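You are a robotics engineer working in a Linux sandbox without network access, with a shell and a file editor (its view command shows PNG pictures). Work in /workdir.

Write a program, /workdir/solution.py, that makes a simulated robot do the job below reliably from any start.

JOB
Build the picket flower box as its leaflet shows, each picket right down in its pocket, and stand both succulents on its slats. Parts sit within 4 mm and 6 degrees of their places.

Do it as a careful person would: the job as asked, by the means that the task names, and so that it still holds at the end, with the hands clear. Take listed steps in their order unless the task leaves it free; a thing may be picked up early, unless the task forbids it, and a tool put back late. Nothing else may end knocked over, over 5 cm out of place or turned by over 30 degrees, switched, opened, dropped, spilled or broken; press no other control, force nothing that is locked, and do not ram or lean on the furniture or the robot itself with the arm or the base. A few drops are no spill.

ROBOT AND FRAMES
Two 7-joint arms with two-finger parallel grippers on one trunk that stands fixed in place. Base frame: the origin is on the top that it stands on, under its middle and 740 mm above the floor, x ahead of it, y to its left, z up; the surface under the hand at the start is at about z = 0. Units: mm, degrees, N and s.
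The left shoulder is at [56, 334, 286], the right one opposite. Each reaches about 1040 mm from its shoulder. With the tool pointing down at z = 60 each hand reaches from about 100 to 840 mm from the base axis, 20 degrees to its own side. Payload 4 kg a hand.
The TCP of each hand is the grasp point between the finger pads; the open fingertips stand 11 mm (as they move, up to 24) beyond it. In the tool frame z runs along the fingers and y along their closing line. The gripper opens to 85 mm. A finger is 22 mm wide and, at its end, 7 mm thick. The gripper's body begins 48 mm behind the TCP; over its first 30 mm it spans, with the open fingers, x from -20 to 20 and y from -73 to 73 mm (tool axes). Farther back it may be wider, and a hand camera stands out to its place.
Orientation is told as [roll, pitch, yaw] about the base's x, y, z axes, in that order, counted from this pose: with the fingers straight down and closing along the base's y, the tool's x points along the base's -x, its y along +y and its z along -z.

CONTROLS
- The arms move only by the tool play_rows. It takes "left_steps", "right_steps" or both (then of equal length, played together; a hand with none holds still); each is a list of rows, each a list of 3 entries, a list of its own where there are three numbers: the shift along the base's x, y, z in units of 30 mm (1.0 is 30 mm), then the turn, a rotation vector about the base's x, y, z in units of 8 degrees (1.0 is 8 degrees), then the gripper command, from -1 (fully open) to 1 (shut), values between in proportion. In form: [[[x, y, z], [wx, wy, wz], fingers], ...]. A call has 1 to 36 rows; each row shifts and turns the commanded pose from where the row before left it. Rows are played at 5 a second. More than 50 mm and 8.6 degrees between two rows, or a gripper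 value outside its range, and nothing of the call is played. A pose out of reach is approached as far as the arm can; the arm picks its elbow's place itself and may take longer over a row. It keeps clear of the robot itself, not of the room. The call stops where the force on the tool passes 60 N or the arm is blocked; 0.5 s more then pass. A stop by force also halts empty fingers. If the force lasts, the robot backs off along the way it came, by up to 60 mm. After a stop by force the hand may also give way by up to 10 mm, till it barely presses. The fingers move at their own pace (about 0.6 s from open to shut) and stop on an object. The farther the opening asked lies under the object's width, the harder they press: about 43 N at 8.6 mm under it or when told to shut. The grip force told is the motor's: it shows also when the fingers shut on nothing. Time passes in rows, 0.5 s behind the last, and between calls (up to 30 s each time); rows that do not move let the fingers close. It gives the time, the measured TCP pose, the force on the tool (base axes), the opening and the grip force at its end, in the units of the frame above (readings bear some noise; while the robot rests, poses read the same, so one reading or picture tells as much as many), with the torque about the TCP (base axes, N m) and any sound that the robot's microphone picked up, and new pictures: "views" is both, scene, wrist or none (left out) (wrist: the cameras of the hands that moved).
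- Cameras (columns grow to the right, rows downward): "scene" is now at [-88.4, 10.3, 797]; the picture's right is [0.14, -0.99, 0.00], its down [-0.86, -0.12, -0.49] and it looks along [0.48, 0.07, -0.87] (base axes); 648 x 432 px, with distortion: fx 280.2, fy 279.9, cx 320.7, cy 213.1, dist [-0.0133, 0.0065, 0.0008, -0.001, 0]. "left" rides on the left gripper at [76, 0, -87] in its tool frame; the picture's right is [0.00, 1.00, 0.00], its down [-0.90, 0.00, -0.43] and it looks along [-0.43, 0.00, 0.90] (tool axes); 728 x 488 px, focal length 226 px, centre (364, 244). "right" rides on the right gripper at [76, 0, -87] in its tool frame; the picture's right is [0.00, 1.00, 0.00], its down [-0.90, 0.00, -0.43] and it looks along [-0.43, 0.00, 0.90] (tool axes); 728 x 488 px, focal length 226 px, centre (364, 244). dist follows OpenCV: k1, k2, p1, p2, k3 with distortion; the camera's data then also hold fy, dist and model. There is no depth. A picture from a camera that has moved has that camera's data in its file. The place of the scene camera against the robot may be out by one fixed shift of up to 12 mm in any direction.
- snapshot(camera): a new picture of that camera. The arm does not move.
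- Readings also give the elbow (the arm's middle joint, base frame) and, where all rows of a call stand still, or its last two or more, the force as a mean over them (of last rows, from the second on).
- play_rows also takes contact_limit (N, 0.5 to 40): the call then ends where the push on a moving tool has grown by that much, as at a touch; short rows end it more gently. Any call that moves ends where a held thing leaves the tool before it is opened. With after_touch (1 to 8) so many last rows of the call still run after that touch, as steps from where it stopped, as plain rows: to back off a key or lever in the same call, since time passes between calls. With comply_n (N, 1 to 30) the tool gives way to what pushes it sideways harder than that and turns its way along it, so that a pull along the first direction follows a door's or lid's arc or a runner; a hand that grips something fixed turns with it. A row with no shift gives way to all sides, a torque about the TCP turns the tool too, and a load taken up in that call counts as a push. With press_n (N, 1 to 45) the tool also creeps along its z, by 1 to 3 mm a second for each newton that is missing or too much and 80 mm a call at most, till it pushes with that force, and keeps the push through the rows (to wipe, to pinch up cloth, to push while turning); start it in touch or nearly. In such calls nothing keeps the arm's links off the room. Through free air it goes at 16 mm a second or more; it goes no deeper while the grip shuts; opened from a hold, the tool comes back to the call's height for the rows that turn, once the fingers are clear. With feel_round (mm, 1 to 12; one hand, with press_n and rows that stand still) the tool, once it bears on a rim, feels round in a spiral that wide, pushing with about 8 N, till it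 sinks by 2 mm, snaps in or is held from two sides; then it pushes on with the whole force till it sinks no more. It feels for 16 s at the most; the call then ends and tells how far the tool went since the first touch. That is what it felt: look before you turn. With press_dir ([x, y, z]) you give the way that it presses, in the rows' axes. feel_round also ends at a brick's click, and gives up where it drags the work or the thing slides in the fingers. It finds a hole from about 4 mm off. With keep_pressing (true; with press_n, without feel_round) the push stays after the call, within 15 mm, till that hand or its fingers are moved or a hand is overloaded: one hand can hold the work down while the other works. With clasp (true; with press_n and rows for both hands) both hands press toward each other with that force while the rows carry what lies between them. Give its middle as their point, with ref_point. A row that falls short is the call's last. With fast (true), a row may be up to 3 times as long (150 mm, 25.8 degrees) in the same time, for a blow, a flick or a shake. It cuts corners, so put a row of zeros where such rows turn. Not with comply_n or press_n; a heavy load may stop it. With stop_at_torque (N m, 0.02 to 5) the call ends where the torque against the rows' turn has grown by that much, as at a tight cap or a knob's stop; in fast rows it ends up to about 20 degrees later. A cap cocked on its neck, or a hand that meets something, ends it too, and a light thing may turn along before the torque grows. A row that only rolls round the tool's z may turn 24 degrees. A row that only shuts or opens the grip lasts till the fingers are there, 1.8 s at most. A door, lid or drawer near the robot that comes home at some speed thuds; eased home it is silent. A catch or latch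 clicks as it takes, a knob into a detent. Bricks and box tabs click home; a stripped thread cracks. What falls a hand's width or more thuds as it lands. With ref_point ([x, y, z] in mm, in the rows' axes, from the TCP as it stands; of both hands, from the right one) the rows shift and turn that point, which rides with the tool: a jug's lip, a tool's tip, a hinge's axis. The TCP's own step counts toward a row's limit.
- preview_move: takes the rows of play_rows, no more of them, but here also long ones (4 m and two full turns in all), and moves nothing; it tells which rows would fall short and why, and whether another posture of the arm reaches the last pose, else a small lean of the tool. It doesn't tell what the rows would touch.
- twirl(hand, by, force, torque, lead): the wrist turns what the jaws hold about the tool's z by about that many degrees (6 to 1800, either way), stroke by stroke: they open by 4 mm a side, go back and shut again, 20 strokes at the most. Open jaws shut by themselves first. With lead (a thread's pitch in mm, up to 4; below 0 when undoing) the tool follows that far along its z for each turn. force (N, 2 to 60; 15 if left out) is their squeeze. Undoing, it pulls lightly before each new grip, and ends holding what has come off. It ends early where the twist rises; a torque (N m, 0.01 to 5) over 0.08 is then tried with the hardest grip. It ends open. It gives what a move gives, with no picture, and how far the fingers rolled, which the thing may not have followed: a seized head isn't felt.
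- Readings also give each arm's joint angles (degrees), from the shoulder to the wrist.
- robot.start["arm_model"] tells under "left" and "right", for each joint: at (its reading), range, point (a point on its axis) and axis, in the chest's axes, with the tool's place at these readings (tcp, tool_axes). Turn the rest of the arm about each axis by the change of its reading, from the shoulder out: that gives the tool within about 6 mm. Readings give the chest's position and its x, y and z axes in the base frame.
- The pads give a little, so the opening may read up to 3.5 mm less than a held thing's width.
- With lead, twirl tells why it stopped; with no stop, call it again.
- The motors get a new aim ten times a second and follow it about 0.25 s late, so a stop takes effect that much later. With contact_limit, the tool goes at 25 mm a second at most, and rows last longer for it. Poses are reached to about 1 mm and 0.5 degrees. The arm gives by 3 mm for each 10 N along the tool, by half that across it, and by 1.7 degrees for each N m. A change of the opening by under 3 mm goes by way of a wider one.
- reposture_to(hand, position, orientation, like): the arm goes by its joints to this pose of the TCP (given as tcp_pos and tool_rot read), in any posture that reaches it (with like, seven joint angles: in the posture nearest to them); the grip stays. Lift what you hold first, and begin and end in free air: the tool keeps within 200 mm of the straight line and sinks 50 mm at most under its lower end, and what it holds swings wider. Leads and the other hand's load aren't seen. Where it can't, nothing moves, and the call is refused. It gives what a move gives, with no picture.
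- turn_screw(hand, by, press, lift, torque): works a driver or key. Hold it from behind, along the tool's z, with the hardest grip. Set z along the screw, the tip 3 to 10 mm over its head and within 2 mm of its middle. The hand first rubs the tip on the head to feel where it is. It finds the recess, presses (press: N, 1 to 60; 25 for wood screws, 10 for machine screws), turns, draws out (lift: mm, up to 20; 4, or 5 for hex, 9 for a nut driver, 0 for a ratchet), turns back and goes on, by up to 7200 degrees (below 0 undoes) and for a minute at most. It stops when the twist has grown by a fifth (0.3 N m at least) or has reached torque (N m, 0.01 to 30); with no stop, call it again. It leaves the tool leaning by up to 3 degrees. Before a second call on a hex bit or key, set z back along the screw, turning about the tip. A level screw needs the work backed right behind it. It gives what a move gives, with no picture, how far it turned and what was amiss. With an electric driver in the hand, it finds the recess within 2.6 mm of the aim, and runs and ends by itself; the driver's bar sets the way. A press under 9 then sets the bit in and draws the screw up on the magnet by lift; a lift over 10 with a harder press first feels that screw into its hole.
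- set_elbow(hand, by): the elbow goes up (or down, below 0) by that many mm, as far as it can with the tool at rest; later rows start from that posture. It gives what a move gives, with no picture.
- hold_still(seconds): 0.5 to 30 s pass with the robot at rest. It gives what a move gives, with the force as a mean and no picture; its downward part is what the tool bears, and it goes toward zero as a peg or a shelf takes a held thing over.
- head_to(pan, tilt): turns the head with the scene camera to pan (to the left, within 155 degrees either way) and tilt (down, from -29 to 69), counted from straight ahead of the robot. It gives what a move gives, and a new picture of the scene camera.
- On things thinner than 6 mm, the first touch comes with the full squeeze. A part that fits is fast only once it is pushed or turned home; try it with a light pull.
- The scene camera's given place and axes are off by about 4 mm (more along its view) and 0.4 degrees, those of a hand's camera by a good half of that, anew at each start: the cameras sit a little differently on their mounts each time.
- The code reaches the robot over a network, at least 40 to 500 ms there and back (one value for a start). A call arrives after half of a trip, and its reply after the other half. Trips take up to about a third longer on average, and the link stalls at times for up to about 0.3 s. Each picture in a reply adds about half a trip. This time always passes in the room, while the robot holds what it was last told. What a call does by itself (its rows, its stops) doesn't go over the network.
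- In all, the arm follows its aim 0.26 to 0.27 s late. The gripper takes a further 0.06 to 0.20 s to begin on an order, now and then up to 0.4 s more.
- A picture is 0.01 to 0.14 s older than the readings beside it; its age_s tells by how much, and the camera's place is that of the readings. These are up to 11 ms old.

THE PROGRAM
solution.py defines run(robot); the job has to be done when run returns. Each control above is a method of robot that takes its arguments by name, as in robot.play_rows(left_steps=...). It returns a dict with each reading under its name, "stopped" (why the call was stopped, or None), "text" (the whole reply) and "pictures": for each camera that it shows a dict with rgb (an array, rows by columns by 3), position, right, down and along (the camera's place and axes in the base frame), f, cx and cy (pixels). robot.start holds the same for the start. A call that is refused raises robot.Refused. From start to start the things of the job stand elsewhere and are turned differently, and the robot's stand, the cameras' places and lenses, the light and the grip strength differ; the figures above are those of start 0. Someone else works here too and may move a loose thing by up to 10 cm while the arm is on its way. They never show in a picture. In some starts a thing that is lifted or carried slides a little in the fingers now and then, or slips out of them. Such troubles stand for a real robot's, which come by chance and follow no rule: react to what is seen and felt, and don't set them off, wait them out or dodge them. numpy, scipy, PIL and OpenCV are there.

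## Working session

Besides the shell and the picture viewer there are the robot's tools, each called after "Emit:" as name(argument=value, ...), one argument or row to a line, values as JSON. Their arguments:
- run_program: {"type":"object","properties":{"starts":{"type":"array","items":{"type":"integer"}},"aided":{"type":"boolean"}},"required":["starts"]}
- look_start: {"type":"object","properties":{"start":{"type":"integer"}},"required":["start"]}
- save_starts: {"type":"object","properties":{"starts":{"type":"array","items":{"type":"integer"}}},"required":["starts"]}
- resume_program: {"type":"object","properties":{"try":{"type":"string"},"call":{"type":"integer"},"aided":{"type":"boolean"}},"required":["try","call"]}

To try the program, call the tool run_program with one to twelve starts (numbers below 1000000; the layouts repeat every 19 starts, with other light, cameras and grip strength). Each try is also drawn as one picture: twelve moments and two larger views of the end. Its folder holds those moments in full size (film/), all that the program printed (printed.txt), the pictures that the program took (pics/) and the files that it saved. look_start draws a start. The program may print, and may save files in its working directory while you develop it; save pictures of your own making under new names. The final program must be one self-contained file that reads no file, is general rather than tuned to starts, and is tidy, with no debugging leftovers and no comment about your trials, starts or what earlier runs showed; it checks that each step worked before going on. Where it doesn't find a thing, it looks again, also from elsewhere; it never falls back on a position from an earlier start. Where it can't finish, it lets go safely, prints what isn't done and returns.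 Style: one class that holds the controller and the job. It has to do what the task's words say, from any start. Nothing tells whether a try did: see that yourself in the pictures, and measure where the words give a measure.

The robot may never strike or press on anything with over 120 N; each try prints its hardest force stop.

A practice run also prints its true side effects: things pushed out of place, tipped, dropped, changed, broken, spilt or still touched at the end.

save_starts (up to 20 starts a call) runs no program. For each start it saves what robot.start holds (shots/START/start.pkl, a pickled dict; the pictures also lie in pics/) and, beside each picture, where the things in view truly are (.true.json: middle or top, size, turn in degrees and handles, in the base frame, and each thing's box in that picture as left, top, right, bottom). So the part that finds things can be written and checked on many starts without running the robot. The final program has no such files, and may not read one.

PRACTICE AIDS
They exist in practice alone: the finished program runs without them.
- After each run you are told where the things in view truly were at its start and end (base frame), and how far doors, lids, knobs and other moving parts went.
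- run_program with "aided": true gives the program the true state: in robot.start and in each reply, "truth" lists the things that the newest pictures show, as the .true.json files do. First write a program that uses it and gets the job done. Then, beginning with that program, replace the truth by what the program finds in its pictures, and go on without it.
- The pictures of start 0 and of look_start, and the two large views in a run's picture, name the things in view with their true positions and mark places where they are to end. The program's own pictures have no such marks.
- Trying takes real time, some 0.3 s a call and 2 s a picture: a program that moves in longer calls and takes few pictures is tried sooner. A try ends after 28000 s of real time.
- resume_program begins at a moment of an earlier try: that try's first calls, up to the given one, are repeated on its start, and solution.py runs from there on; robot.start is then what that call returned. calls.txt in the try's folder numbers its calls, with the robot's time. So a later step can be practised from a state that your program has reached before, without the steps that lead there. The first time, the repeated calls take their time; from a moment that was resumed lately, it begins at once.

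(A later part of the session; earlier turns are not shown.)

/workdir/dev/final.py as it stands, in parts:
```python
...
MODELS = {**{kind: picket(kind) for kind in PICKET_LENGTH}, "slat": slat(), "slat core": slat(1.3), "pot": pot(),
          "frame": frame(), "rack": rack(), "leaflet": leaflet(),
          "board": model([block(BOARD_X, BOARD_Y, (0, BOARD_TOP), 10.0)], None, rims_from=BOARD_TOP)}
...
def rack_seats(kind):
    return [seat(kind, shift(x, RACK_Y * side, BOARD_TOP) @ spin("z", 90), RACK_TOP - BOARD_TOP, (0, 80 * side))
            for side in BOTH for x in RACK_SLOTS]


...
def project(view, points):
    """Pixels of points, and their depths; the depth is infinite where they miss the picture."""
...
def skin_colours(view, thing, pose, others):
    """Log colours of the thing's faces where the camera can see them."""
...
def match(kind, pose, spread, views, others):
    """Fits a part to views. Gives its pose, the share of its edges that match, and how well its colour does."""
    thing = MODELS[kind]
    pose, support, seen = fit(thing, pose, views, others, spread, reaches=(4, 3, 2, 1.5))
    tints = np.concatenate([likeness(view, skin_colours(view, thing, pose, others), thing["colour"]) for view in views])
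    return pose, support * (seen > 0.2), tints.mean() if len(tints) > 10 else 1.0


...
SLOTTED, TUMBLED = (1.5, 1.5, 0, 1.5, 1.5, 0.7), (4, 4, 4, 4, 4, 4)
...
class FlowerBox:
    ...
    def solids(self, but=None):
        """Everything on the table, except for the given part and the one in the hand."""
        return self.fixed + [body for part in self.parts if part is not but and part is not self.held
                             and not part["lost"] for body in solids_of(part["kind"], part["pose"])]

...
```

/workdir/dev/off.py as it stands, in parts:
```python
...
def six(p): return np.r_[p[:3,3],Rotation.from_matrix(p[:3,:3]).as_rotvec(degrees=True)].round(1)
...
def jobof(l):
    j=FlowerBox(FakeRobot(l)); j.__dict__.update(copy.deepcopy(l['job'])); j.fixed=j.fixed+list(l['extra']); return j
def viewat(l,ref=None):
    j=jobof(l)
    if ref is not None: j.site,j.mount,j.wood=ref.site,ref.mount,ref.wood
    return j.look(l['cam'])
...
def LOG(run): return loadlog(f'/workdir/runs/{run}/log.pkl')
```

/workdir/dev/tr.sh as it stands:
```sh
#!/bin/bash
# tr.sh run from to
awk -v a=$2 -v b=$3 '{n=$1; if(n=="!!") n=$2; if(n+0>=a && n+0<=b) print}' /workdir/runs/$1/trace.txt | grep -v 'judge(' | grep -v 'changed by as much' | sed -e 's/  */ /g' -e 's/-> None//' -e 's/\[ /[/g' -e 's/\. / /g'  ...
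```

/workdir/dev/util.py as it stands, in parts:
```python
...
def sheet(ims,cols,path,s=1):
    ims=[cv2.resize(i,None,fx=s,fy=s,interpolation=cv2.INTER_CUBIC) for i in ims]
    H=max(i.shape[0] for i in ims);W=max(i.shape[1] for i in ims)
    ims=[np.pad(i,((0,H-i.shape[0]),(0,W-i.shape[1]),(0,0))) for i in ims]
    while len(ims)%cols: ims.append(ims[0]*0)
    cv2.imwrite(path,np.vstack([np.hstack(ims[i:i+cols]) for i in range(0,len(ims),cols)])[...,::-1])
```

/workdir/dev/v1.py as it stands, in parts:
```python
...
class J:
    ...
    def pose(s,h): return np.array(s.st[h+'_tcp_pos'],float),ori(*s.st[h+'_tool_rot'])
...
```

```bash
cd /workdir; grep -n "white" runs/012_start18/trace.txt | sed -e 's/  */ /g' | grep -E "judge|spot" | head -24 | cut -c1-170; dev/tr.sh 012_start18 330 364 190 | grep -v "spot(" | head -30; cat > /tmp/t2.py <<'EOF'
exec(open('/workdir/dev/off.py').read())
L=LOG('012_start18');ims=[]
ref=jobof(L[10]);pose=rack_seats('white')[1]['pose']
for i,l in enumerate(L[:10]):
    v=viewat(l,ref);r=match('white',pose,SLOTTED,[v],[b for b in ref.solids()])
    c=np.median(skin_colours(v,MODELS['white'],r[0],ref.solids())-v['wood'],axis=0) if r[1] else None
    print(i,l['cam'],six(r[0]),round(r[1],2),round(r[2],2),c if c is None else c.round(2).tolist())
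    if i in(2,4,9):
        u=project(v,pose[:3,3]+(0,0,60))[0].astype(int);im=(v['image']**2*255).astype(np.uint8)
        ims.append(cv2.resize(cv2.getRectSubPix(im,(240,240),(float(u[0]),float(u[1]))),None,fx=2,fy=2))
sheet(ims,3,'/tmp/s.png')
EOF
python /tmp/t2.py
```

```text
38: 38 spot(white, [view2, view4, view6, view8, view9], [[arr, [1.50, 1.50, 0, 1.50, 1.50, 0.70]]]) -> <white [ 45.3 205. 12. 0.5 -0.1 90. ] S> 
39: judge(white [2, 4, 6, 8, 9]) [ -71.7 -203.9 12. 0.9 -0.2 90.2] 0.97 0.53
40: judge(white [2, 4, 6, 8, 9]) [ -13.4 -204.3 12. 0.7 -0. 89.8] 0.97 0.45
41: judge(white [2, 4, 6, 8, 9]) [-70.6 204.1 12. -0.3 0.5 89.4] 0.90 0.62
42: judge(white [2, 4, 6, 8, 9]) [ 45.3 205. 12. 0.5 -0.1 90. ] 0.96 0.82
43: 38 spot(white, [view2, view4, view6, view8, view9], [[arr, [1.50, 1.50, 0, 1.50, 1.50, 0.70]]]) -> <white [ -71.7 -203.9 12. 0.9 -0.2 90.2] S> 
44: judge(white [2, 4, 6, 8, 9]) [ -71.7 -203.9 12. 0.9 -0.2 90.2] 0.97 0.53
45: judge(white [2, 4, 6, 8, 9]) [ -13.4 -204.3 12. 0.7 -0. 89.8] 0.97 0.45
46: judge(white [2, 4, 6, 8, 9]) [-70.6 204.1 12. -0.3 0.5 89.4] 0.90 0.62
47: 38 spot(white, [view2, view4, view6, view8, view9], [[arr, [1.50, 1.50, 0, 1.50, 1.50, 0.70]]]) -> <white [-70.6 204.1 12. -0.3 0.5 89.4] S> 
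48: judge(white [2, 4, 6, 8, 9]) [ -13.4 -204.3 12. 0.7 -0. 89.8] 0.97 0.45
49: judge(white [2, 4, 6, 8, 9]) [-70.6 204.1 12. -0.3 0.5 89.4] 0.90 0.62
50: 38 spot(white, [view2, view4, view6, view8, view9], [[arr, [1.50, 1.50, 0, 1.50, 1.50, 0.70]]]) -> None 
51: judge(white [2, 4, 6, 8, 9]) [ -13.4 -204.3 12. 0.7 -0. 89.8] 0.97 0.45
325: 256 spot(white, [view34], [[arr, [1.50, 1.50, 0, 1.50, 1.50, 0.70]]], <white [ 45.3 205. 12. 0.5 -0.1 90. ] S>) -> <white [ 45.2 204. 12. -0.1 0.2 90.1] S> 
326: judge(white [34]) [ 45.2 204. 12. -0.1 0.2 90.1] 0.95 0.84
341: judge(white [36]) [-28.5 98.5 21.9 0.2 -0.1 0.3] 0.91 0.80
342: judge(white [36]) [-28.7 97.3 26.9 0.8 0.6 0.6] 0.87 0.76
343: judge(white [36]) [-28.8 98.8 34.2 -0.5 -0.3 -0.2] 0.62 0.46
348: 282 spot(white, [view37], [[arr, [1.50, 1.50, 0, 1.50, 1.50, 0.70]]], <white [ -71.7 -203.9 12. 0.9 -0.2 90.2] S>) -> <white [ -72.5 -204.2 12. -0.6 -0.1 89.8] S> 
349: judge(white [37]) [ -72.5 -204.2 12. -0.6 -0.1 89.8] 0.93 0.91
364: judge(white [39]) [28.9 98.1 21.8 -0.3 0.4 0.3] 0.98 0.89
365: judge(white [39]) [29.5 97.7 26.4 0.6 -0.3 0.5] 0.91 0.86
366: judge(white [39]) [29.2 98.3 33.8 -0.2 0.2 -0. ] 0.64 0.58
 332 track_frame(view42)  [317.3 -0.4 0 0 0 0.3]
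 332 is_seated(<white [-29.3 -98.3 22 0 0 0 ] S seated>, [view42]) -> True 
332 fill(seat(white [29.3 -98.3 22 ])) RAISED a white picket could not be put in its place
 332 hunt(<white [0 -300 0 0 0 0] None LOST>)  <white [-95.1 -379.5 6 90 -0.1 -0.1] L> cpu12
 332 travel(right, [0 -360 290 127.3 127.3 0 ], 85.00)  q[12 -6 18 115 2 70 94]
 335 travel(right, [-18 -240 290 46.6 173.9 0 ], 85.00)  q[27 -6 6 116 1 71 128]
 338 detour(<white [-95.1 -379.5 6 90 -0.1 -0.1] L>, seat(white [29.3 -98.3 22 ])) -> move(right <white [-95.1 -379.5 6 90 -0.1 -0.1] L> cost 190 grip [-61.5 0 58.3 -90.7 90.7 -52.4] open 68
 338 pick(move(right <white [-95.1 -379.5 6 90 -0.1 -0.1] L> cost 190 grip [-61.5 0 58.3 -90.7 90.7 -52.4] open 68/68 to [161 205 12 0 0 90])) -> False gap 68.1
 338 travel(right, [-95.2 -461.9 50.2 -110.3 110.5 29.6], 68.00)  q[-26 46 50 130 -47 63 25]
 342 confirm(<white [-95.1 -379.5 6 90 -0.1 -0.1] L>, [view45]) -> False <white [-224.2 -450.8 0 0 0 138.1] L LOST>
 342 hunt(<white [-224.2 -450.8 0 0 0 138.1] L LOST>)  <white [-172.2 -529.9 25 -58.7 75.4 58.7] L> cpu12
 342 travel(right, [-276.2 -480.8 290 173.9 46.6 0 ], 85.00)  q[-24 -34 36 126 19 83 82]
 345 travel(right, [-206.2 -570.8 290 173.9 46.6 0 ], 85.00)  q[-12 -16 53 118 13 73 89]
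 348 detour(<white [-172.2 -529.9 25 -58.7 75.4 58.7] L>, seat(white [29.3 -98.3 22 ])) -> move(left <white [-172.2 -529.9 25 -58.7 75.4 58.7] L> cost 177 grip [70.1 0 52.5 0 -120 0 ] open 3
 348 pick(move(left <white [-172.2 -529.9 25 -58.7 75.4 58.7] L> cost 177 grip [70.1 0 52.5 0 -120 0 ] open 30/30 to [161 -205 12 0 0 -90])) -> False gap 29.4
 348 travel(left, [-150.9 -445.5 94 94.8 -121.8 25.4], 30.00)  q[70 60 -17 57 2 37 28]
 348 travel(right, [25.3 -440 340 180 0.1 0 ], 85.00)  q[-48 0 -26 101 0 80 22]
 349 reposture(right, [-205.9 -570.3 289.9 173.8 46.4 -0.3])  q[-74 -7 4 116 1 70 108]
 355 confirm(<white [-172.2 -529.9 25 -58.7 75.4 58.7] L>, [view48]) -> False <white [-176.8 -450 25 -107.2 33.9 107.2] L LOST>
 355 hunt(<white [-176.8 -450 25 -107.2 33.9 107.2] L LOST>) RAISED no free way for the left hand
 355 travel(right, [-254.3 -468.7 290 155.9 90 0 ], 85.00) RAISED no free way for the left hand
 355 travel(left, [24.7 439.9 340 180 -0.4 0 ], 85.00) RAISED no free way for the left hand
 355 recover()  
 357 hunt(<white [-176.8 -450 25 -107.2 33.9 107.2] L LOST>) RAISED no free way for the left hand
 357 travel(right, [-254.3 -468.7 290 155.9 90 0 ], 85.00) RAISED no free way for the left hand
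 357 travel(left, [24.7 439.9 340 180 -0.4 0 ], 85.00) RAISED no free way for the left hand
 357 recover()  
 359 hunt(<white [-176.8 -450 25 -107.2 33.9 107.2] L LOST>) RAISED no free way for the left hand
 359 travel(right, [-254.3 -468.7 290 155.9 90 0 ], 85.00) RAISED no free way for the left hand
 359 travel(left, [24.7 439.9 340 180 -0.4 0 ], 85.00) RAISED no free way for the left hand
0 scene [ -13. -205.   12.    0.    0.   90.] 0.0 1.0 None
1 right [ -13.  -205.4   12.     0.6   -0.3   90.3] 0.99 0.48 [-0.27000001072883606, 0.23000000417232513, 0.8700000047683716]
2 right [ -13.5 -205.3   12.     0.5   -0.3   89.7] 1.0 1.0 [-0.1599999964237213, 0.20000000298023224, 0.5899999737739563]
3 right [ -13.8 -205.3   12.     0.6   -0.6   89.8] 0.96 0.51 [-0.10000000149011612, 0.12999999523162842, 0.2199999988079071]
4 right [ -12.6 -204.8   12.     0.     0.1   89.9] 0.96 0.32 [-0.25, 0.20999999344348907, 0.8399999737739563]
5 left [ -13.3 -205.5   12.     0.6   -0.1   90.3] 0.98 0.48 [-0.25999999046325684, 0.25999999046325684, 0.9599999785423279]
6 left [ -13. -205.   12.    0.    0.   90.] 0.0 1.0 None
7 left [ -13.9 -205.3   12.     0.6   -0.5   89.8] 0.94 0.41 [-0.10000000149011612, 0.11999999731779099, 0.3100000023841858]
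8 left [ -13. -205.   12.    0.    0.   90.] 0.0 1.0 None
9 scene [ -13. -205.   12.    0.    0.   90.] 0.0 1.0 None
```

View /tmp/s.png

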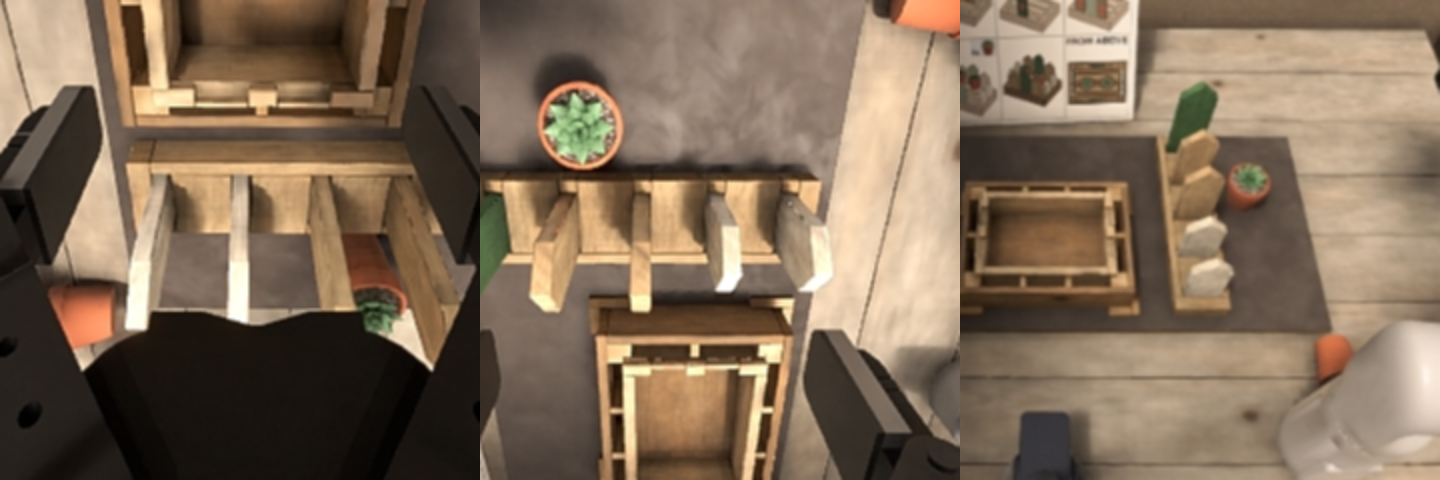

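```bash
cd /workdir && wc -l src/* && cat src/a_geometry.py src/b_models.py
```

```text
  285 src/a_geometry.py
  198 src/b_models.py
  307 src/c_vision.py
  860 src/d_job.py
 1650 total
"""Builds the picket flower box and stands the two succulents on its slats.

Every part has a solid model. Its pose is found by matching the model's edges to the pictures;
grips and routes are chosen by testing them against the same models and the arms' joint ranges.
Lengths are in mm and angles in degrees; a pose is a 4 x 4 matrix.
"""
import contextlib
import functools
import itertools

import cv2
import numpy as np
from scipy.ndimage import gaussian_filter1d
from scipy.spatial import ConvexHull
from scipy.spatial.transform import Rotation

UP = np.array([0.0, 0.0, 1.0])


# ---------------------------------------------------------------- poses and solids

def spin(axis, degrees):
    """Pose that turns about the x, y or z axis."""
    c, s = np.cos(np.radians(degrees)), np.sin(np.radians(degrees))
    i, j = {"x": (1, 2), "y": (2, 0), "z": (0, 1)}[axis]
    pose = np.eye(4)
    pose[i, i], pose[i, j], pose[j, i], pose[j, j] = c, -s, s, c
    return pose


def shift(x=0.0, y=0.0, z=0.0):
    pose = np.eye(4)
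    pose[:3, 3] = x, y, z
    return pose


def nudge(change):
    """Pose from a shift and a rotation vector, six numbers in all."""
    pose = shift(*change[:3])
    pose[:3, :3] = cv2.Rodrigues(np.radians(np.asarray(change[3:], float)))[0]
    return pose


def inv(pose):
    back = np.eye(4)
    back[:3, :3] = pose[:3, :3].T
    back[:3, 3] = -pose[:3, :3].T @ pose[:3, 3]
    return back


def moved(pose, points):
    return np.asarray(points) @ pose[:3, :3].T + pose[:3, 3]


def placed(pose, point):
    """The pose's orientation at another point."""
    out = pose.copy()
    out[:3, 3] = point
    return out


def turn_between(a, b):
    """Rotation vector, in base axes, that takes orientation a to b."""
    return Rotation.from_matrix(b[:3, :3] @ a[:3, :3].T).as_rotvec(degrees=True)


def lean(pose):
    """Angle of the pose's z axis from the vertical line."""
    return np.degrees(np.arccos(min(1.0, abs(pose[2, 2]))))


def heading(vector):
    return np.degrees(np.arctan2(vector[1], vector[0]))


def along(a, b, spacing, most=200):
    count = int(np.clip(round(np.linalg.norm(np.subtract(b, a)) / spacing), 1, most))
    return np.add(a, np.outer((np.arange(count) + 0.5) / count, np.subtract(b, a)))


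def solid(corners, spacing=3.0, most=200):
    """Convex body: its corners, its face planes, and points on its edges with the faces there."""
    corners = np.array(corners, float)
    hull = ConvexHull(corners)
    _, first, face = np.unique(np.round(hull.equations, 4) + 0.0, axis=0, return_index=True,
                               return_inverse=True)
    planes, face = hull.equations[first], face.ravel()
    points, tangents, faces = [], [], []
    for i, neighbours in enumerate(hull.neighbors):
        for k, j in enumerate(neighbours):
            if face[i] < face[j]:
                a, b = corners[np.delete(hull.simplices[i], k)]
                points.append(along(a, b, spacing, most))
                tangents += [(b - a) / np.linalg.norm(b - a)] * len(points[-1])
                faces += [(face[i], face[j])] * len(points[-1])
    corners = corners[hull.vertices]
    return {"corners": corners, "planes": planes, "points": np.vstack(points),
            "tangents": np.array(tangents), "faces": np.array(faces),
            "low": corners.min(0), "high": corners.max(0)}


def block(xs, ys, zs, spacing=5.0, most=200):
    return solid(list(itertools.product(xs, ys, zs)), spacing, most)


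def turned(profile, sides=12, spacing=8.0):
    """Convex body of revolution about z, from (radius, z) pairs."""
    angles = np.arange(sides) * 2 * np.pi / sides
    return solid([(r * np.cos(a), r * np.sin(a), z) for r, z in profile for a in angles], spacing)


def posed(bodies, pose):
    out = []
    for body in bodies:
        corners, normals = moved(pose, body["corners"]), body["planes"][:, :3] @ pose[:3, :3].T
        out.append({"corners": corners, "points": moved(pose, body["points"]),
                    "planes": np.c_[normals, body["planes"][:, 3] - normals @ pose[:3, 3]],
                    "tangents": body["tangents"] @ pose[:3, :3].T, "faces": body["faces"],
                    "low": corners.min(0), "high": corners.max(0)})
    return out


def stacked(bodies):
    """Several solids in the form that the distance and sight tests take."""
    return {"planes": np.vstack([b["planes"] for b in bodies]).astype(np.float32),
            "starts": np.cumsum([0] + [len(b["planes"]) for b in bodies[:-1]]),
            "points": np.vstack([np.vstack([b["points"], b["corners"]]) for b in bodies]),
            "low": np.min([b["low"] for b in bodies], axis=0),
            "high": np.max([b["high"] for b in bodies], axis=0)}


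def distances(points, stack):
    """Distance of each point from the nearest solid; below 0 inside one."""
    planes = stack["planes"]
    signed = planes[:, :3] @ np.asarray(points, np.float32).T + planes[:, 3:]
    return np.maximum.reduceat(signed, stack["starts"]).min(0)


def gap_between(stack, pose, bodies, limit=20.0):
    """Clearance, up to limit, between stacked solids at a pose and a list of solids."""
    points = moved(pose, stack["points"])
    low, high, back, least = points.min(0) - limit, points.max(0) + limit, inv(pose), limit
    for body in bodies:
        if (body["low"] > high).any() or (body["high"] < low).any():
            continue
        near = points[((points > body["low"] - least) & (points < body["high"] + least)).all(1)]
        if len(near):
            least = min(least, (body["planes"][:, :3] @ near.T + body["planes"][:, 3:]).max(0).min())
        theirs = moved(back, np.vstack([body["points"], body["corners"]]))
        theirs = theirs[((theirs > stack["low"] - least) & (theirs < stack["high"] + least)).all(1)]
        if len(theirs):
            least = min(least, distances(theirs, stack).min())
    return float(least)


def first_hit(eye, rays, bodies, swell=0.0):
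    """How many times its own length each ray runs until it enters a solid grown by swell."""
    nearest = np.full(len(rays), np.inf, np.float32)
    rays = np.asarray(rays, np.float32).T
    for body in bodies:
        planes = body["planes"].astype(np.float32)
        rate = planes[:, :3] @ rays
        rate[np.abs(rate) < 1e-6] = 1e-6
        cross = (swell - planes[:, :3] @ eye - planes[:, 3]).astype(np.float32)[:, None] / rate
        enter = np.where(rate < 0, cross, 0).max(0)
        leave = np.where(rate > 0, cross, np.inf).min(0)
        nearest = np.where((enter < leave) & (enter < nearest), enter, nearest)
    return nearest


# ---------------------------------------------------------------- the robot's shape and reach

SIDE = {"left": 1, "right": -1}
OTHER = {"left": "right", "right": "left"}
DOWN = np.diag([-1.0, 1.0, -1.0, 1.0])
SHOULDER = {hand: np.array([60.0, 330.0 * side, 286.0]) for hand, side in SIDE.items()}
UPPER_ARM, FOREARM, WRIST_TO_TCP, LINK_RADIUS = 420.8, 314.4, 309.5, 48.0
FULL_OPENING = 85.0
CAMERA = np.array([76.0, 0.0, -87.0])


def fingertip(opening):
    """How far the fingertips stand beyond the TCP."""
    return np.sqrt(57.5 ** 2 - (opening / 2 - 5.5) ** 2) - 33.0


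def link(a, b, radius, half_width):
    ring = radius * np.array([(np.cos(t), np.sin(t)) for t in np.arange(8) * np.pi / 4])
    return solid([(x, *point) for x in (-half_width, half_width)
                  for point in np.vstack([ring + a, ring + b])], 9.0)


@functools.lru_cache(maxsize=None)
def gripper(opening):
    """Solids of a gripper at an opening, in the tool frame; the camera's housing comes last."""
    half, tip = opening / 2, fingertip(opening)
    pivot = np.array([half + 7.5, tip - 44.5])
    knuckle = pivot + (18.0, -6.5)
    crank = np.array([56.0 + 0.1 * opening, -64.0 - 0.24 * opening])
    pad = [(x, half + y, tip - z) for x in (-11, 11) for y in (0, 7) for z in (0, 37.5)]
    back = [(x, half + y, tip - z) for x in (-7.5, 7.5)
            for y, z in ((7, 5), (11, 8), (13.5, 14), (14, 40), (7, 40))]
    finger = [solid(pad, 5.0), solid(back, 6.0), link(pivot, knuckle, 6.0, 13.0),
              link(pivot, (13.2, -77.5), 6.0, 19.5), link(knuckle, crank, 6.5, 14.0),
              link(crank, (30.6, -83.5), 7.0, 10.0)]
    palm = solid([(x, side * y, z) for x in (-16, 16) for side in (-1, 1)
                  for y, z in ((17, -48), (37, -78), (37, -100))], 8.0)
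    return (finger + posed(finger, spin("z", 180))
            + [palm, turned([(39, -99), (41, -180)], spacing=15.0),
               block((30, 74), (-48, 48), (-172, -138), 12.0),
               solid([(x, y, z) for y in (-13, 13) for x, z in
                      ((66, -92), (88, -81), (99, -103), (77, -114), (35, -126), (35, -113))], 8.0)])


@functools.lru_cache(maxsize=None)
def gripper_stack(opening):
    return stacked(gripper(opening))


def posture(hand, tool):
    """Joint angles, elbow and wrist of an arm that holds the tool pose with its elbow up."""
    wrist = tool[:3, 3] - WRIST_TO_TCP * tool[:3, 2]
    line = wrist - SHOULDER[hand]
    span = np.clip(np.linalg.norm(line), UPPER_ARM - FOREARM + 1, UPPER_ARM + FOREARM - 0.01)
    bend = np.degrees(np.arccos((span ** 2 - UPPER_ARM ** 2 - FOREARM ** 2) / (2 * UPPER_ARM * FOREARM)))
    lift = np.degrees(np.arctan2(np.hypot(*line[:2]), line[2])
                      - np.arccos((UPPER_ARM ** 2 + span ** 2 - FOREARM ** 2) / (2 * UPPER_ARM * span)))
    upper = spin("z", heading(line)) @ spin("y", lift)
    rest = inv(upper @ spin("y", bend)) @ tool
    roll = heading(rest[:3, 2])
    pitch = np.degrees(np.arccos(np.clip(rest[2, 2], -1, 1)))
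    twist = heading(-(spin("y", -pitch) @ spin("z", -roll) @ rest)[:3, 0])
    side = SIDE[hand]
    joints = np.array([-side * heading(line), lift, 0.0, bend, side * roll, pitch, side * twist])
    return joints, SHOULDER[hand] + UPPER_ARM * upper[:3, 2], wrist


def tool_at(hand, joints):
    """The tool pose that belongs to joint angles given by posture."""
    side = SIDE[hand]
    return (shift(*SHOULDER[hand]) @ spin("z", -side * joints[0]) @ spin("y", joints[1]) @ shift(z=UPPER_ARM)
            @ spin("y", joints[3]) @ shift(z=FOREARM) @ spin("z", side * joints[4]) @ spin("y", joints[5])
            @ spin("z", side * joints[6] + 180) @ shift(z=WRIST_TO_TCP))


def joint_room(hand, tool):
    """Degrees left to the nearest bound of the ranges in which the arm moves calmly."""
    joints, _, wrist = posture(hand, tool)
    return min(130 - abs(joints[0]), 110 - joints[1], 140 - joints[3], joints[3] - 25, 140 - abs(joints[4]),
               112 - joints[5], joints[5] - 15, 158 - abs(joints[6]),
               (np.hypot(*(wrist - SHOULDER[hand])[:2]) - 110) / 4)


def arm_line(hand, tool, elbow):
    """The ends of an arm's links, from its foot to the gripper."""
    return np.array([SHOULDER[hand] * (1, 1, 0), SHOULDER[hand], elbow,
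                     tool[:3, 3] - WRIST_TO_TCP * tool[:3, 2], tool[:3, 3] - 170 * tool[:3, 2]])


def tube(a, b):
    ball = np.array([p for p in itertools.product((-1, 0, 1), repeat=3) if np.abs(p).sum() == 2]) * 0.8
    return solid(np.vstack([a + LINK_RADIUS * ball, b + LINK_RADIUS * ball]), 30.0)


def crowds_column(points):
    """Whether points of a gripper, in the base frame, lie in the room that the robot keeps free round its arms' feet."""
    low = points[points[:, 2] < 330]
    return any((np.hypot(*(low - shoulder)[:, :2].T) < 70).any() for shoulder in SHOULDER.values())


def straight(start, end):
    """The straight way between two poses, as a function of the share of the way."""
    turn = turn_between(start, end)
    return lambda share: placed(nudge(np.r_[0, 0, 0, share * turn]) @ start,
                                start[:3, 3] + share * (end[:3, 3] - start[:3, 3]))


def paced(way, step):
    """Poses along a way, at most step apart, that set off and arrive gently."""
    marks = [way(share) for share in np.linspace(0, 1, 13)]
    pace = max(max(np.linalg.norm(b[:3, 3] - a[:3, 3]) / step, np.linalg.norm(turn_between(a, b)) / 7.5)
               for a, b in zip(marks, marks[1:]))
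    count = max(1, int(np.ceil(12 * pace)))
    lengths = np.ones(count) if count < 3 else np.r_[0.4, 0.75, np.ones(count - 2), 0.7, 0.35]
    return [way(share) for share in np.cumsum(lengths) / lengths.sum()]

# ---------------------------------------------------------------- the kit

BOARD_TOP, RACK_TOP, POCKET_FLOOR, POCKET_RIM, NOTCH_SEAT, NOTCH_RIM = 12.0, 38.0, 22.0, 64.0, 66.0, 74.0
PICKET_LENGTH = {"green": 170.0, "pine": 142.0, "white": 116.0}
PICKET_WIDTH, PICKET_THICKNESS, PICKET_POINT = 50.0, 12.0, 24.0
SLAT_LENGTH, SLAT_WIDTH, SLAT_THICKNESS = 175.0, 28.0, 14.0
POT_RADIUS, POT_HEIGHT = 28.1, 57.6
RACK_Y, RACK_SLOTS = 205.0, (-71.0, -13.0, 45.0, 103.0, 161.0)
BOARD_X, BOARD_Y = (-115.0, 205.0), (-380.0, 380.0)
TABLE_X, TABLE_Y = (-385.0, 455.0), (-675.0, 675.0)
BOTH = (-1, 1)


def model(bodies, colour, foliage=(), rims_from=None):
    """What the cameras can match of a thing: points on its edges and on its faces, in mixed order.

    With rims_from, only the level edges from that height up, where the top drops away, are kept.
    """
    solids = [*bodies, *foliage]
    whole, edges, skin = stacked(solids), [], []
    for body in bodies:
        points, tangents, faces = body["points"], body["tangents"], body["faces"]
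        free = distances(points, whole) > -0.2
        if rims_from is not None:
            across = np.cross(tangents, UP)
            drop = np.max([distances(points + side * across - UP, whole) for side in BOTH], axis=0)
            free &= (points[:, 2] >= rims_from) & (np.abs(tangents[:, 2]) < 0.1) & (drop > 0.5) \
                & (distances(points + UP, whole) > -0.1)
        edges.append(np.c_[points, tangents, body["planes"][faces].reshape(-1, 8)][free])
        for face, plane in enumerate(body["planes"]):
            rim = points[(faces == face).any(1)]
            inner = rim + 0.5 * (rim.mean(0) - rim)
            inner = inner[distances(inner + 2 * plane[:3], whole) > 1.0]
            skin.append(np.c_[inner, np.tile(plane, (len(inner), 1))])
    mix = np.random.default_rng(0).permutation
    return {"bodies": solids, "stack": whole, "colour": colour, "middle": (whole["low"] + whole["high"]) / 2,
            "edges": mix(np.vstack(edges)), "skin": mix(np.vstack(skin))}


def picket(kind):
    """The origin is the middle of the foot; x runs along the width and z up to the point."""
    length, half = PICKET_LENGTH[kind], PICKET_WIDTH / 2
    shape = [(-half, 0), (half, 0), (-half, length - PICKET_POINT), (half, length - PICKET_POINT), (0, length)]
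    return model([solid([(x, y * PICKET_THICKNESS / 2, z) for x, z in shape for y in BOTH], 1.6, 26)], kind)


def slat(bevel=0.0):
    """The origin is the middle of the underside; x runs along the length. The bevels, if any, are left out."""
    return model([block((-SLAT_LENGTH / 2, SLAT_LENGTH / 2), (-SLAT_WIDTH / 2, SLAT_WIDTH / 2),
                        (bevel, SLAT_THICKNESS - bevel), 1.4, 32)], "slat")


def pot():
    """The origin is the middle of the base; z runs up to the plant."""
    return model([turned([(19.0, 0), (25.2, 44)], 32, 4.0), turned([(27.5, 44), (POT_RADIUS, POT_HEIGHT)], 32, 4.0)],
                 "clay", [turned([(24, POT_HEIGHT - 1), (24, 63), (10, 72)], 8)])


def frame():
    """The origin lies on the table under the frame's middle; y runs along its long sides."""
    def span(sign, a, b):
        return sign * a, sign * b

    def part(xs, ys, top, bottom=POCKET_FLOOR):
        return block(xs, ys, (bottom, top), 3.0)

    bodies = [part((-75.6, 75.6), (-105, 105), POCKET_FLOOR, BOARD_TOP)]
    for a in BOTH:
        bodies += [part(span(a, 75.6, 84.5), (-114, 114), POCKET_RIM, BOARD_TOP),
                   part((-75.6, 75.6), span(a, 105, 114), POCKET_RIM, BOARD_TOP),
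                   part(span(a, 52, 62), (-91.5, 91.5), NOTCH_RIM),
                   part((-52, 52), span(a, 79.5, 88.5), NOTCH_SEAT),
                   part((-52, 52), span(a, 88.5, 91.5), NOTCH_RIM),
                   part((-7.9, 7.9), span(a, 79.5, 88.5), NOTCH_RIM, NOTCH_SEAT),
                   part((-3.5, 3.5), span(a, 91.5, 105), POCKET_RIM)]
        for b in BOTH:
            bodies += [part(span(a, 62, 75.6), span(b, 25.8, 32.8), POCKET_RIM),
                       part(span(a, 62, 75.6), span(b, 84.4, 105), POCKET_RIM),
                       part(span(a, 55.1, 62), span(b, 91.5, 105), POCKET_RIM),
                       part(span(a, 38, 52), span(b, 79.5, 88.5), NOTCH_RIM, NOTCH_SEAT)]
    return model(bodies, "pine", rims_from=POCKET_RIM)


def rack():
    """The origin lies on the table, level with the frame's middle; x runs along the rack."""
    ends = [-96.5, *(x + side * 6.8 for x in RACK_SLOTS for side in BOTH), 187.0]
    bodies = [block((ends[0], ends[-1]), (a * 25.8, a * 36), (BOARD_TOP, RACK_TOP), 3.0) for a in BOTH]
    bodies += [block(xs, (-25.8, 25.8), (BOARD_TOP, RACK_TOP), 3.0) for xs in zip(ends[::2], ends[1::2])]
    return model(bodies, "pine", rims_from=RACK_TOP)


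def leaflet():
    """The folded card; the origin lies on the table under its ridge, which runs along y."""
    return model([solid([(side * x, y, z) for x, z in ((96.5, 0), (1, 265)) for side in BOTH for y in (-210, 210)],
                        10.0)], None)


MODELS = {**{kind: picket(kind) for kind in PICKET_LENGTH}, "slat": slat(), "slat core": slat(1.3), "pot": pot(),
          "frame": frame(), "rack": rack(), "leaflet": leaflet(),
          "board": model([block(BOARD_X, BOARD_Y, (0, BOARD_TOP), 10.0)], None, rims_from=BOARD_TOP)}


def resting(kind):
    """The attitudes in which a part can rest on a level surface, its middle over the origin."""
    if kind == "pot":
        turns = [np.eye(4), spin("y", 78.6)]
    elif kind == "slat":
        turns = [np.eye(4), spin("x", 90)]
    else:
        turns = [np.eye(4), spin("x", 90), spin("y", 90)]
    thing = MODELS[kind]
    return [shift(*-moved(turn, thing["middle"])[:2], -moved(turn, thing["stack"]["points"])[:, 2].min()) @ turn
            for turn in turns]


def solids_of(kind, pose):
    return posed(MODELS[kind]["bodies"], pose)


def overlaps(kind, pose, stack):
    """Whether a part at a pose would stand several millimetres deep in the stacked solids."""
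    skin = MODELS[kind]["skin"][:300]
    return distances(moved(pose, skin[:, :3] - 3 * skin[:, 3:6]), stack).min() < -1.5


def middle_of(kind, pose):
    return pose[..., :3, :3] @ MODELS[kind]["middle"] + pose[..., :3, 3]


def seat(kind, pose, depth=0.0, aside=(0, 0)):
    """A place for a part: its pose, how deep it sinks in there, and the step from there to bare board."""
    return {"kind": kind, "pose": pose, "depth": depth, "aside": np.array([*aside, 0.0])}


def leaflet_seats():
    """The places of the parts, in the order of the leaflet's steps."""
    deep, across = POCKET_RIM - POCKET_FLOOR, spin("z", 90)
    return ([seat("slat", shift(23 * a, 0, NOTCH_SEAT) @ across, NOTCH_RIM - NOTCH_SEAT) for a in (1, -1)]
            + [seat("green", shift(68.8 * a, 0, POCKET_FLOOR) @ across, deep, (32 * a, 0)) for a in (1, -1)]
            + [seat("pine", shift(68.8 * a, 58.6 * b, POCKET_FLOOR) @ across, deep, (32 * a, 0))
               for b in (-1, 1) for a in (1, -1)]
            + [seat("white", shift(29.3 * a, 98.3 * b, POCKET_FLOOR), deep, (0, 40 * b)) for b in (1, -1) for a in BOTH]
            + [seat("pot", shift(0, 40 * b, NOTCH_SEAT + SLAT_THICKNESS)) for b in (1, -1)])


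def rack_seats(kind):
    return [seat(kind, shift(x, RACK_Y * side, BOARD_TOP) @ spin("z", 90), RACK_TOP - BOARD_TOP, (0, 80 * side))
            for side in BOTH for x in RACK_SLOTS]


def on_board(points, margin=0.0):
    return (points[..., 0] > BOARD_X[0] - margin) & (points[..., 0] < BOARD_X[1] + margin) \
        & (np.abs(points[..., 1]) < BOARD_Y[1] + margin)


RACKS = [body for side in BOTH for body in solids_of("rack", shift(y=RACK_Y * side))]
CLEATS = [block((a * 55, a * 95), (b * 85, b * 124.5), (BOARD_TOP, 24), 10.0) for a in BOTH for b in BOTH]
SURROUNDINGS = [block(TABLE_X, TABLE_Y, (-40, 0), 400.0),
                block((-900, 900), (TABLE_Y[1], TABLE_Y[1] + 300), (-40, 1200), 400.0),
                block((TABLE_X[1], TABLE_X[1] + 300), (-1200, 900), (-40, 200), 400.0)]
BENCH = MODELS["board"]["bodies"] + RACKS + CLEATS


# ---------------------------------------------------------------- ways to hold the parts

def grips(kind):
    """Ways to hold a part, each with a cost, the tool's pose in the part's frame and the width held."""
    over = spin("x", 180)

    def grip(cost, point, turn, width, back=0.0):
        return {"cost": cost, "pose": shift(*point) @ turn @ shift(z=-back), "width": width}

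    def corner(width, tilt):
        """How far the pads reach beyond the TCP in a direction that leans from the tool's axis."""
        return fingertip(width) * abs(np.cos(np.radians(tilt))) + 11 * abs(np.sin(np.radians(tilt)))

    if kind == "pot":
        return ([grip(0, (0, 0, POT_HEIGHT - 5), over @ spin("y", tilt), 2 * POT_RADIUS)
                 for tilt in range(-135, 136, 15)]
                + [grip(80, (0, 0, 12), over @ spin("y", side * tilt), 44.5, 9.0)
                   for side in BOTH for tilt in range(45, 121, 15)])
    if kind == "slat":
        return [grip(0.5 * abs(x), (x - 18 * np.sin(np.radians(tilt)), 0, corner(SLAT_WIDTH, tilt) + 2.5),
                     over @ spin("y", tilt), SLAT_WIDTH) for x in range(-60, 61, 10) for tilt in range(-36, 37, 12)]
    length, edgewise = PICKET_LENGTH[kind], spin("z", 90) @ over
    sideways = [side * tilt for side in BOTH for tilt in range(45, 136, 15)]
    return ([grip(0, (0, 0, length - 22), over @ spin("y", tilt), PICKET_THICKNESS) for tilt in range(-36, 37, 12)]
            + [grip(40, (0, 0, z), over @ spin("y", tilt), PICKET_THICKNESS, 12.0)
               for z in (length - 35, length / 2, 25) for tilt in sideways]
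            + [grip(50 + 0.2 * abs(length - 45 - z), (0, 0, z), edgewise @ spin("y", tilt), PICKET_WIDTH,
                    (corner(PICKET_WIDTH, 90 - abs(tilt)) - 4) / abs(np.sin(np.radians(tilt))))
               for z in (length - 45, length / 2, 25) for tilt in sideways])


KINDS = ("green", "pine", "white", "slat", "pot")
GRIPS = {kind: grips(kind) for kind in KINDS}
SYMMETRIES = {kind: [spin("z", yaw) for yaw in range(0, 360, 15 if kind == "pot" else 180)] for kind in KINDS}
```

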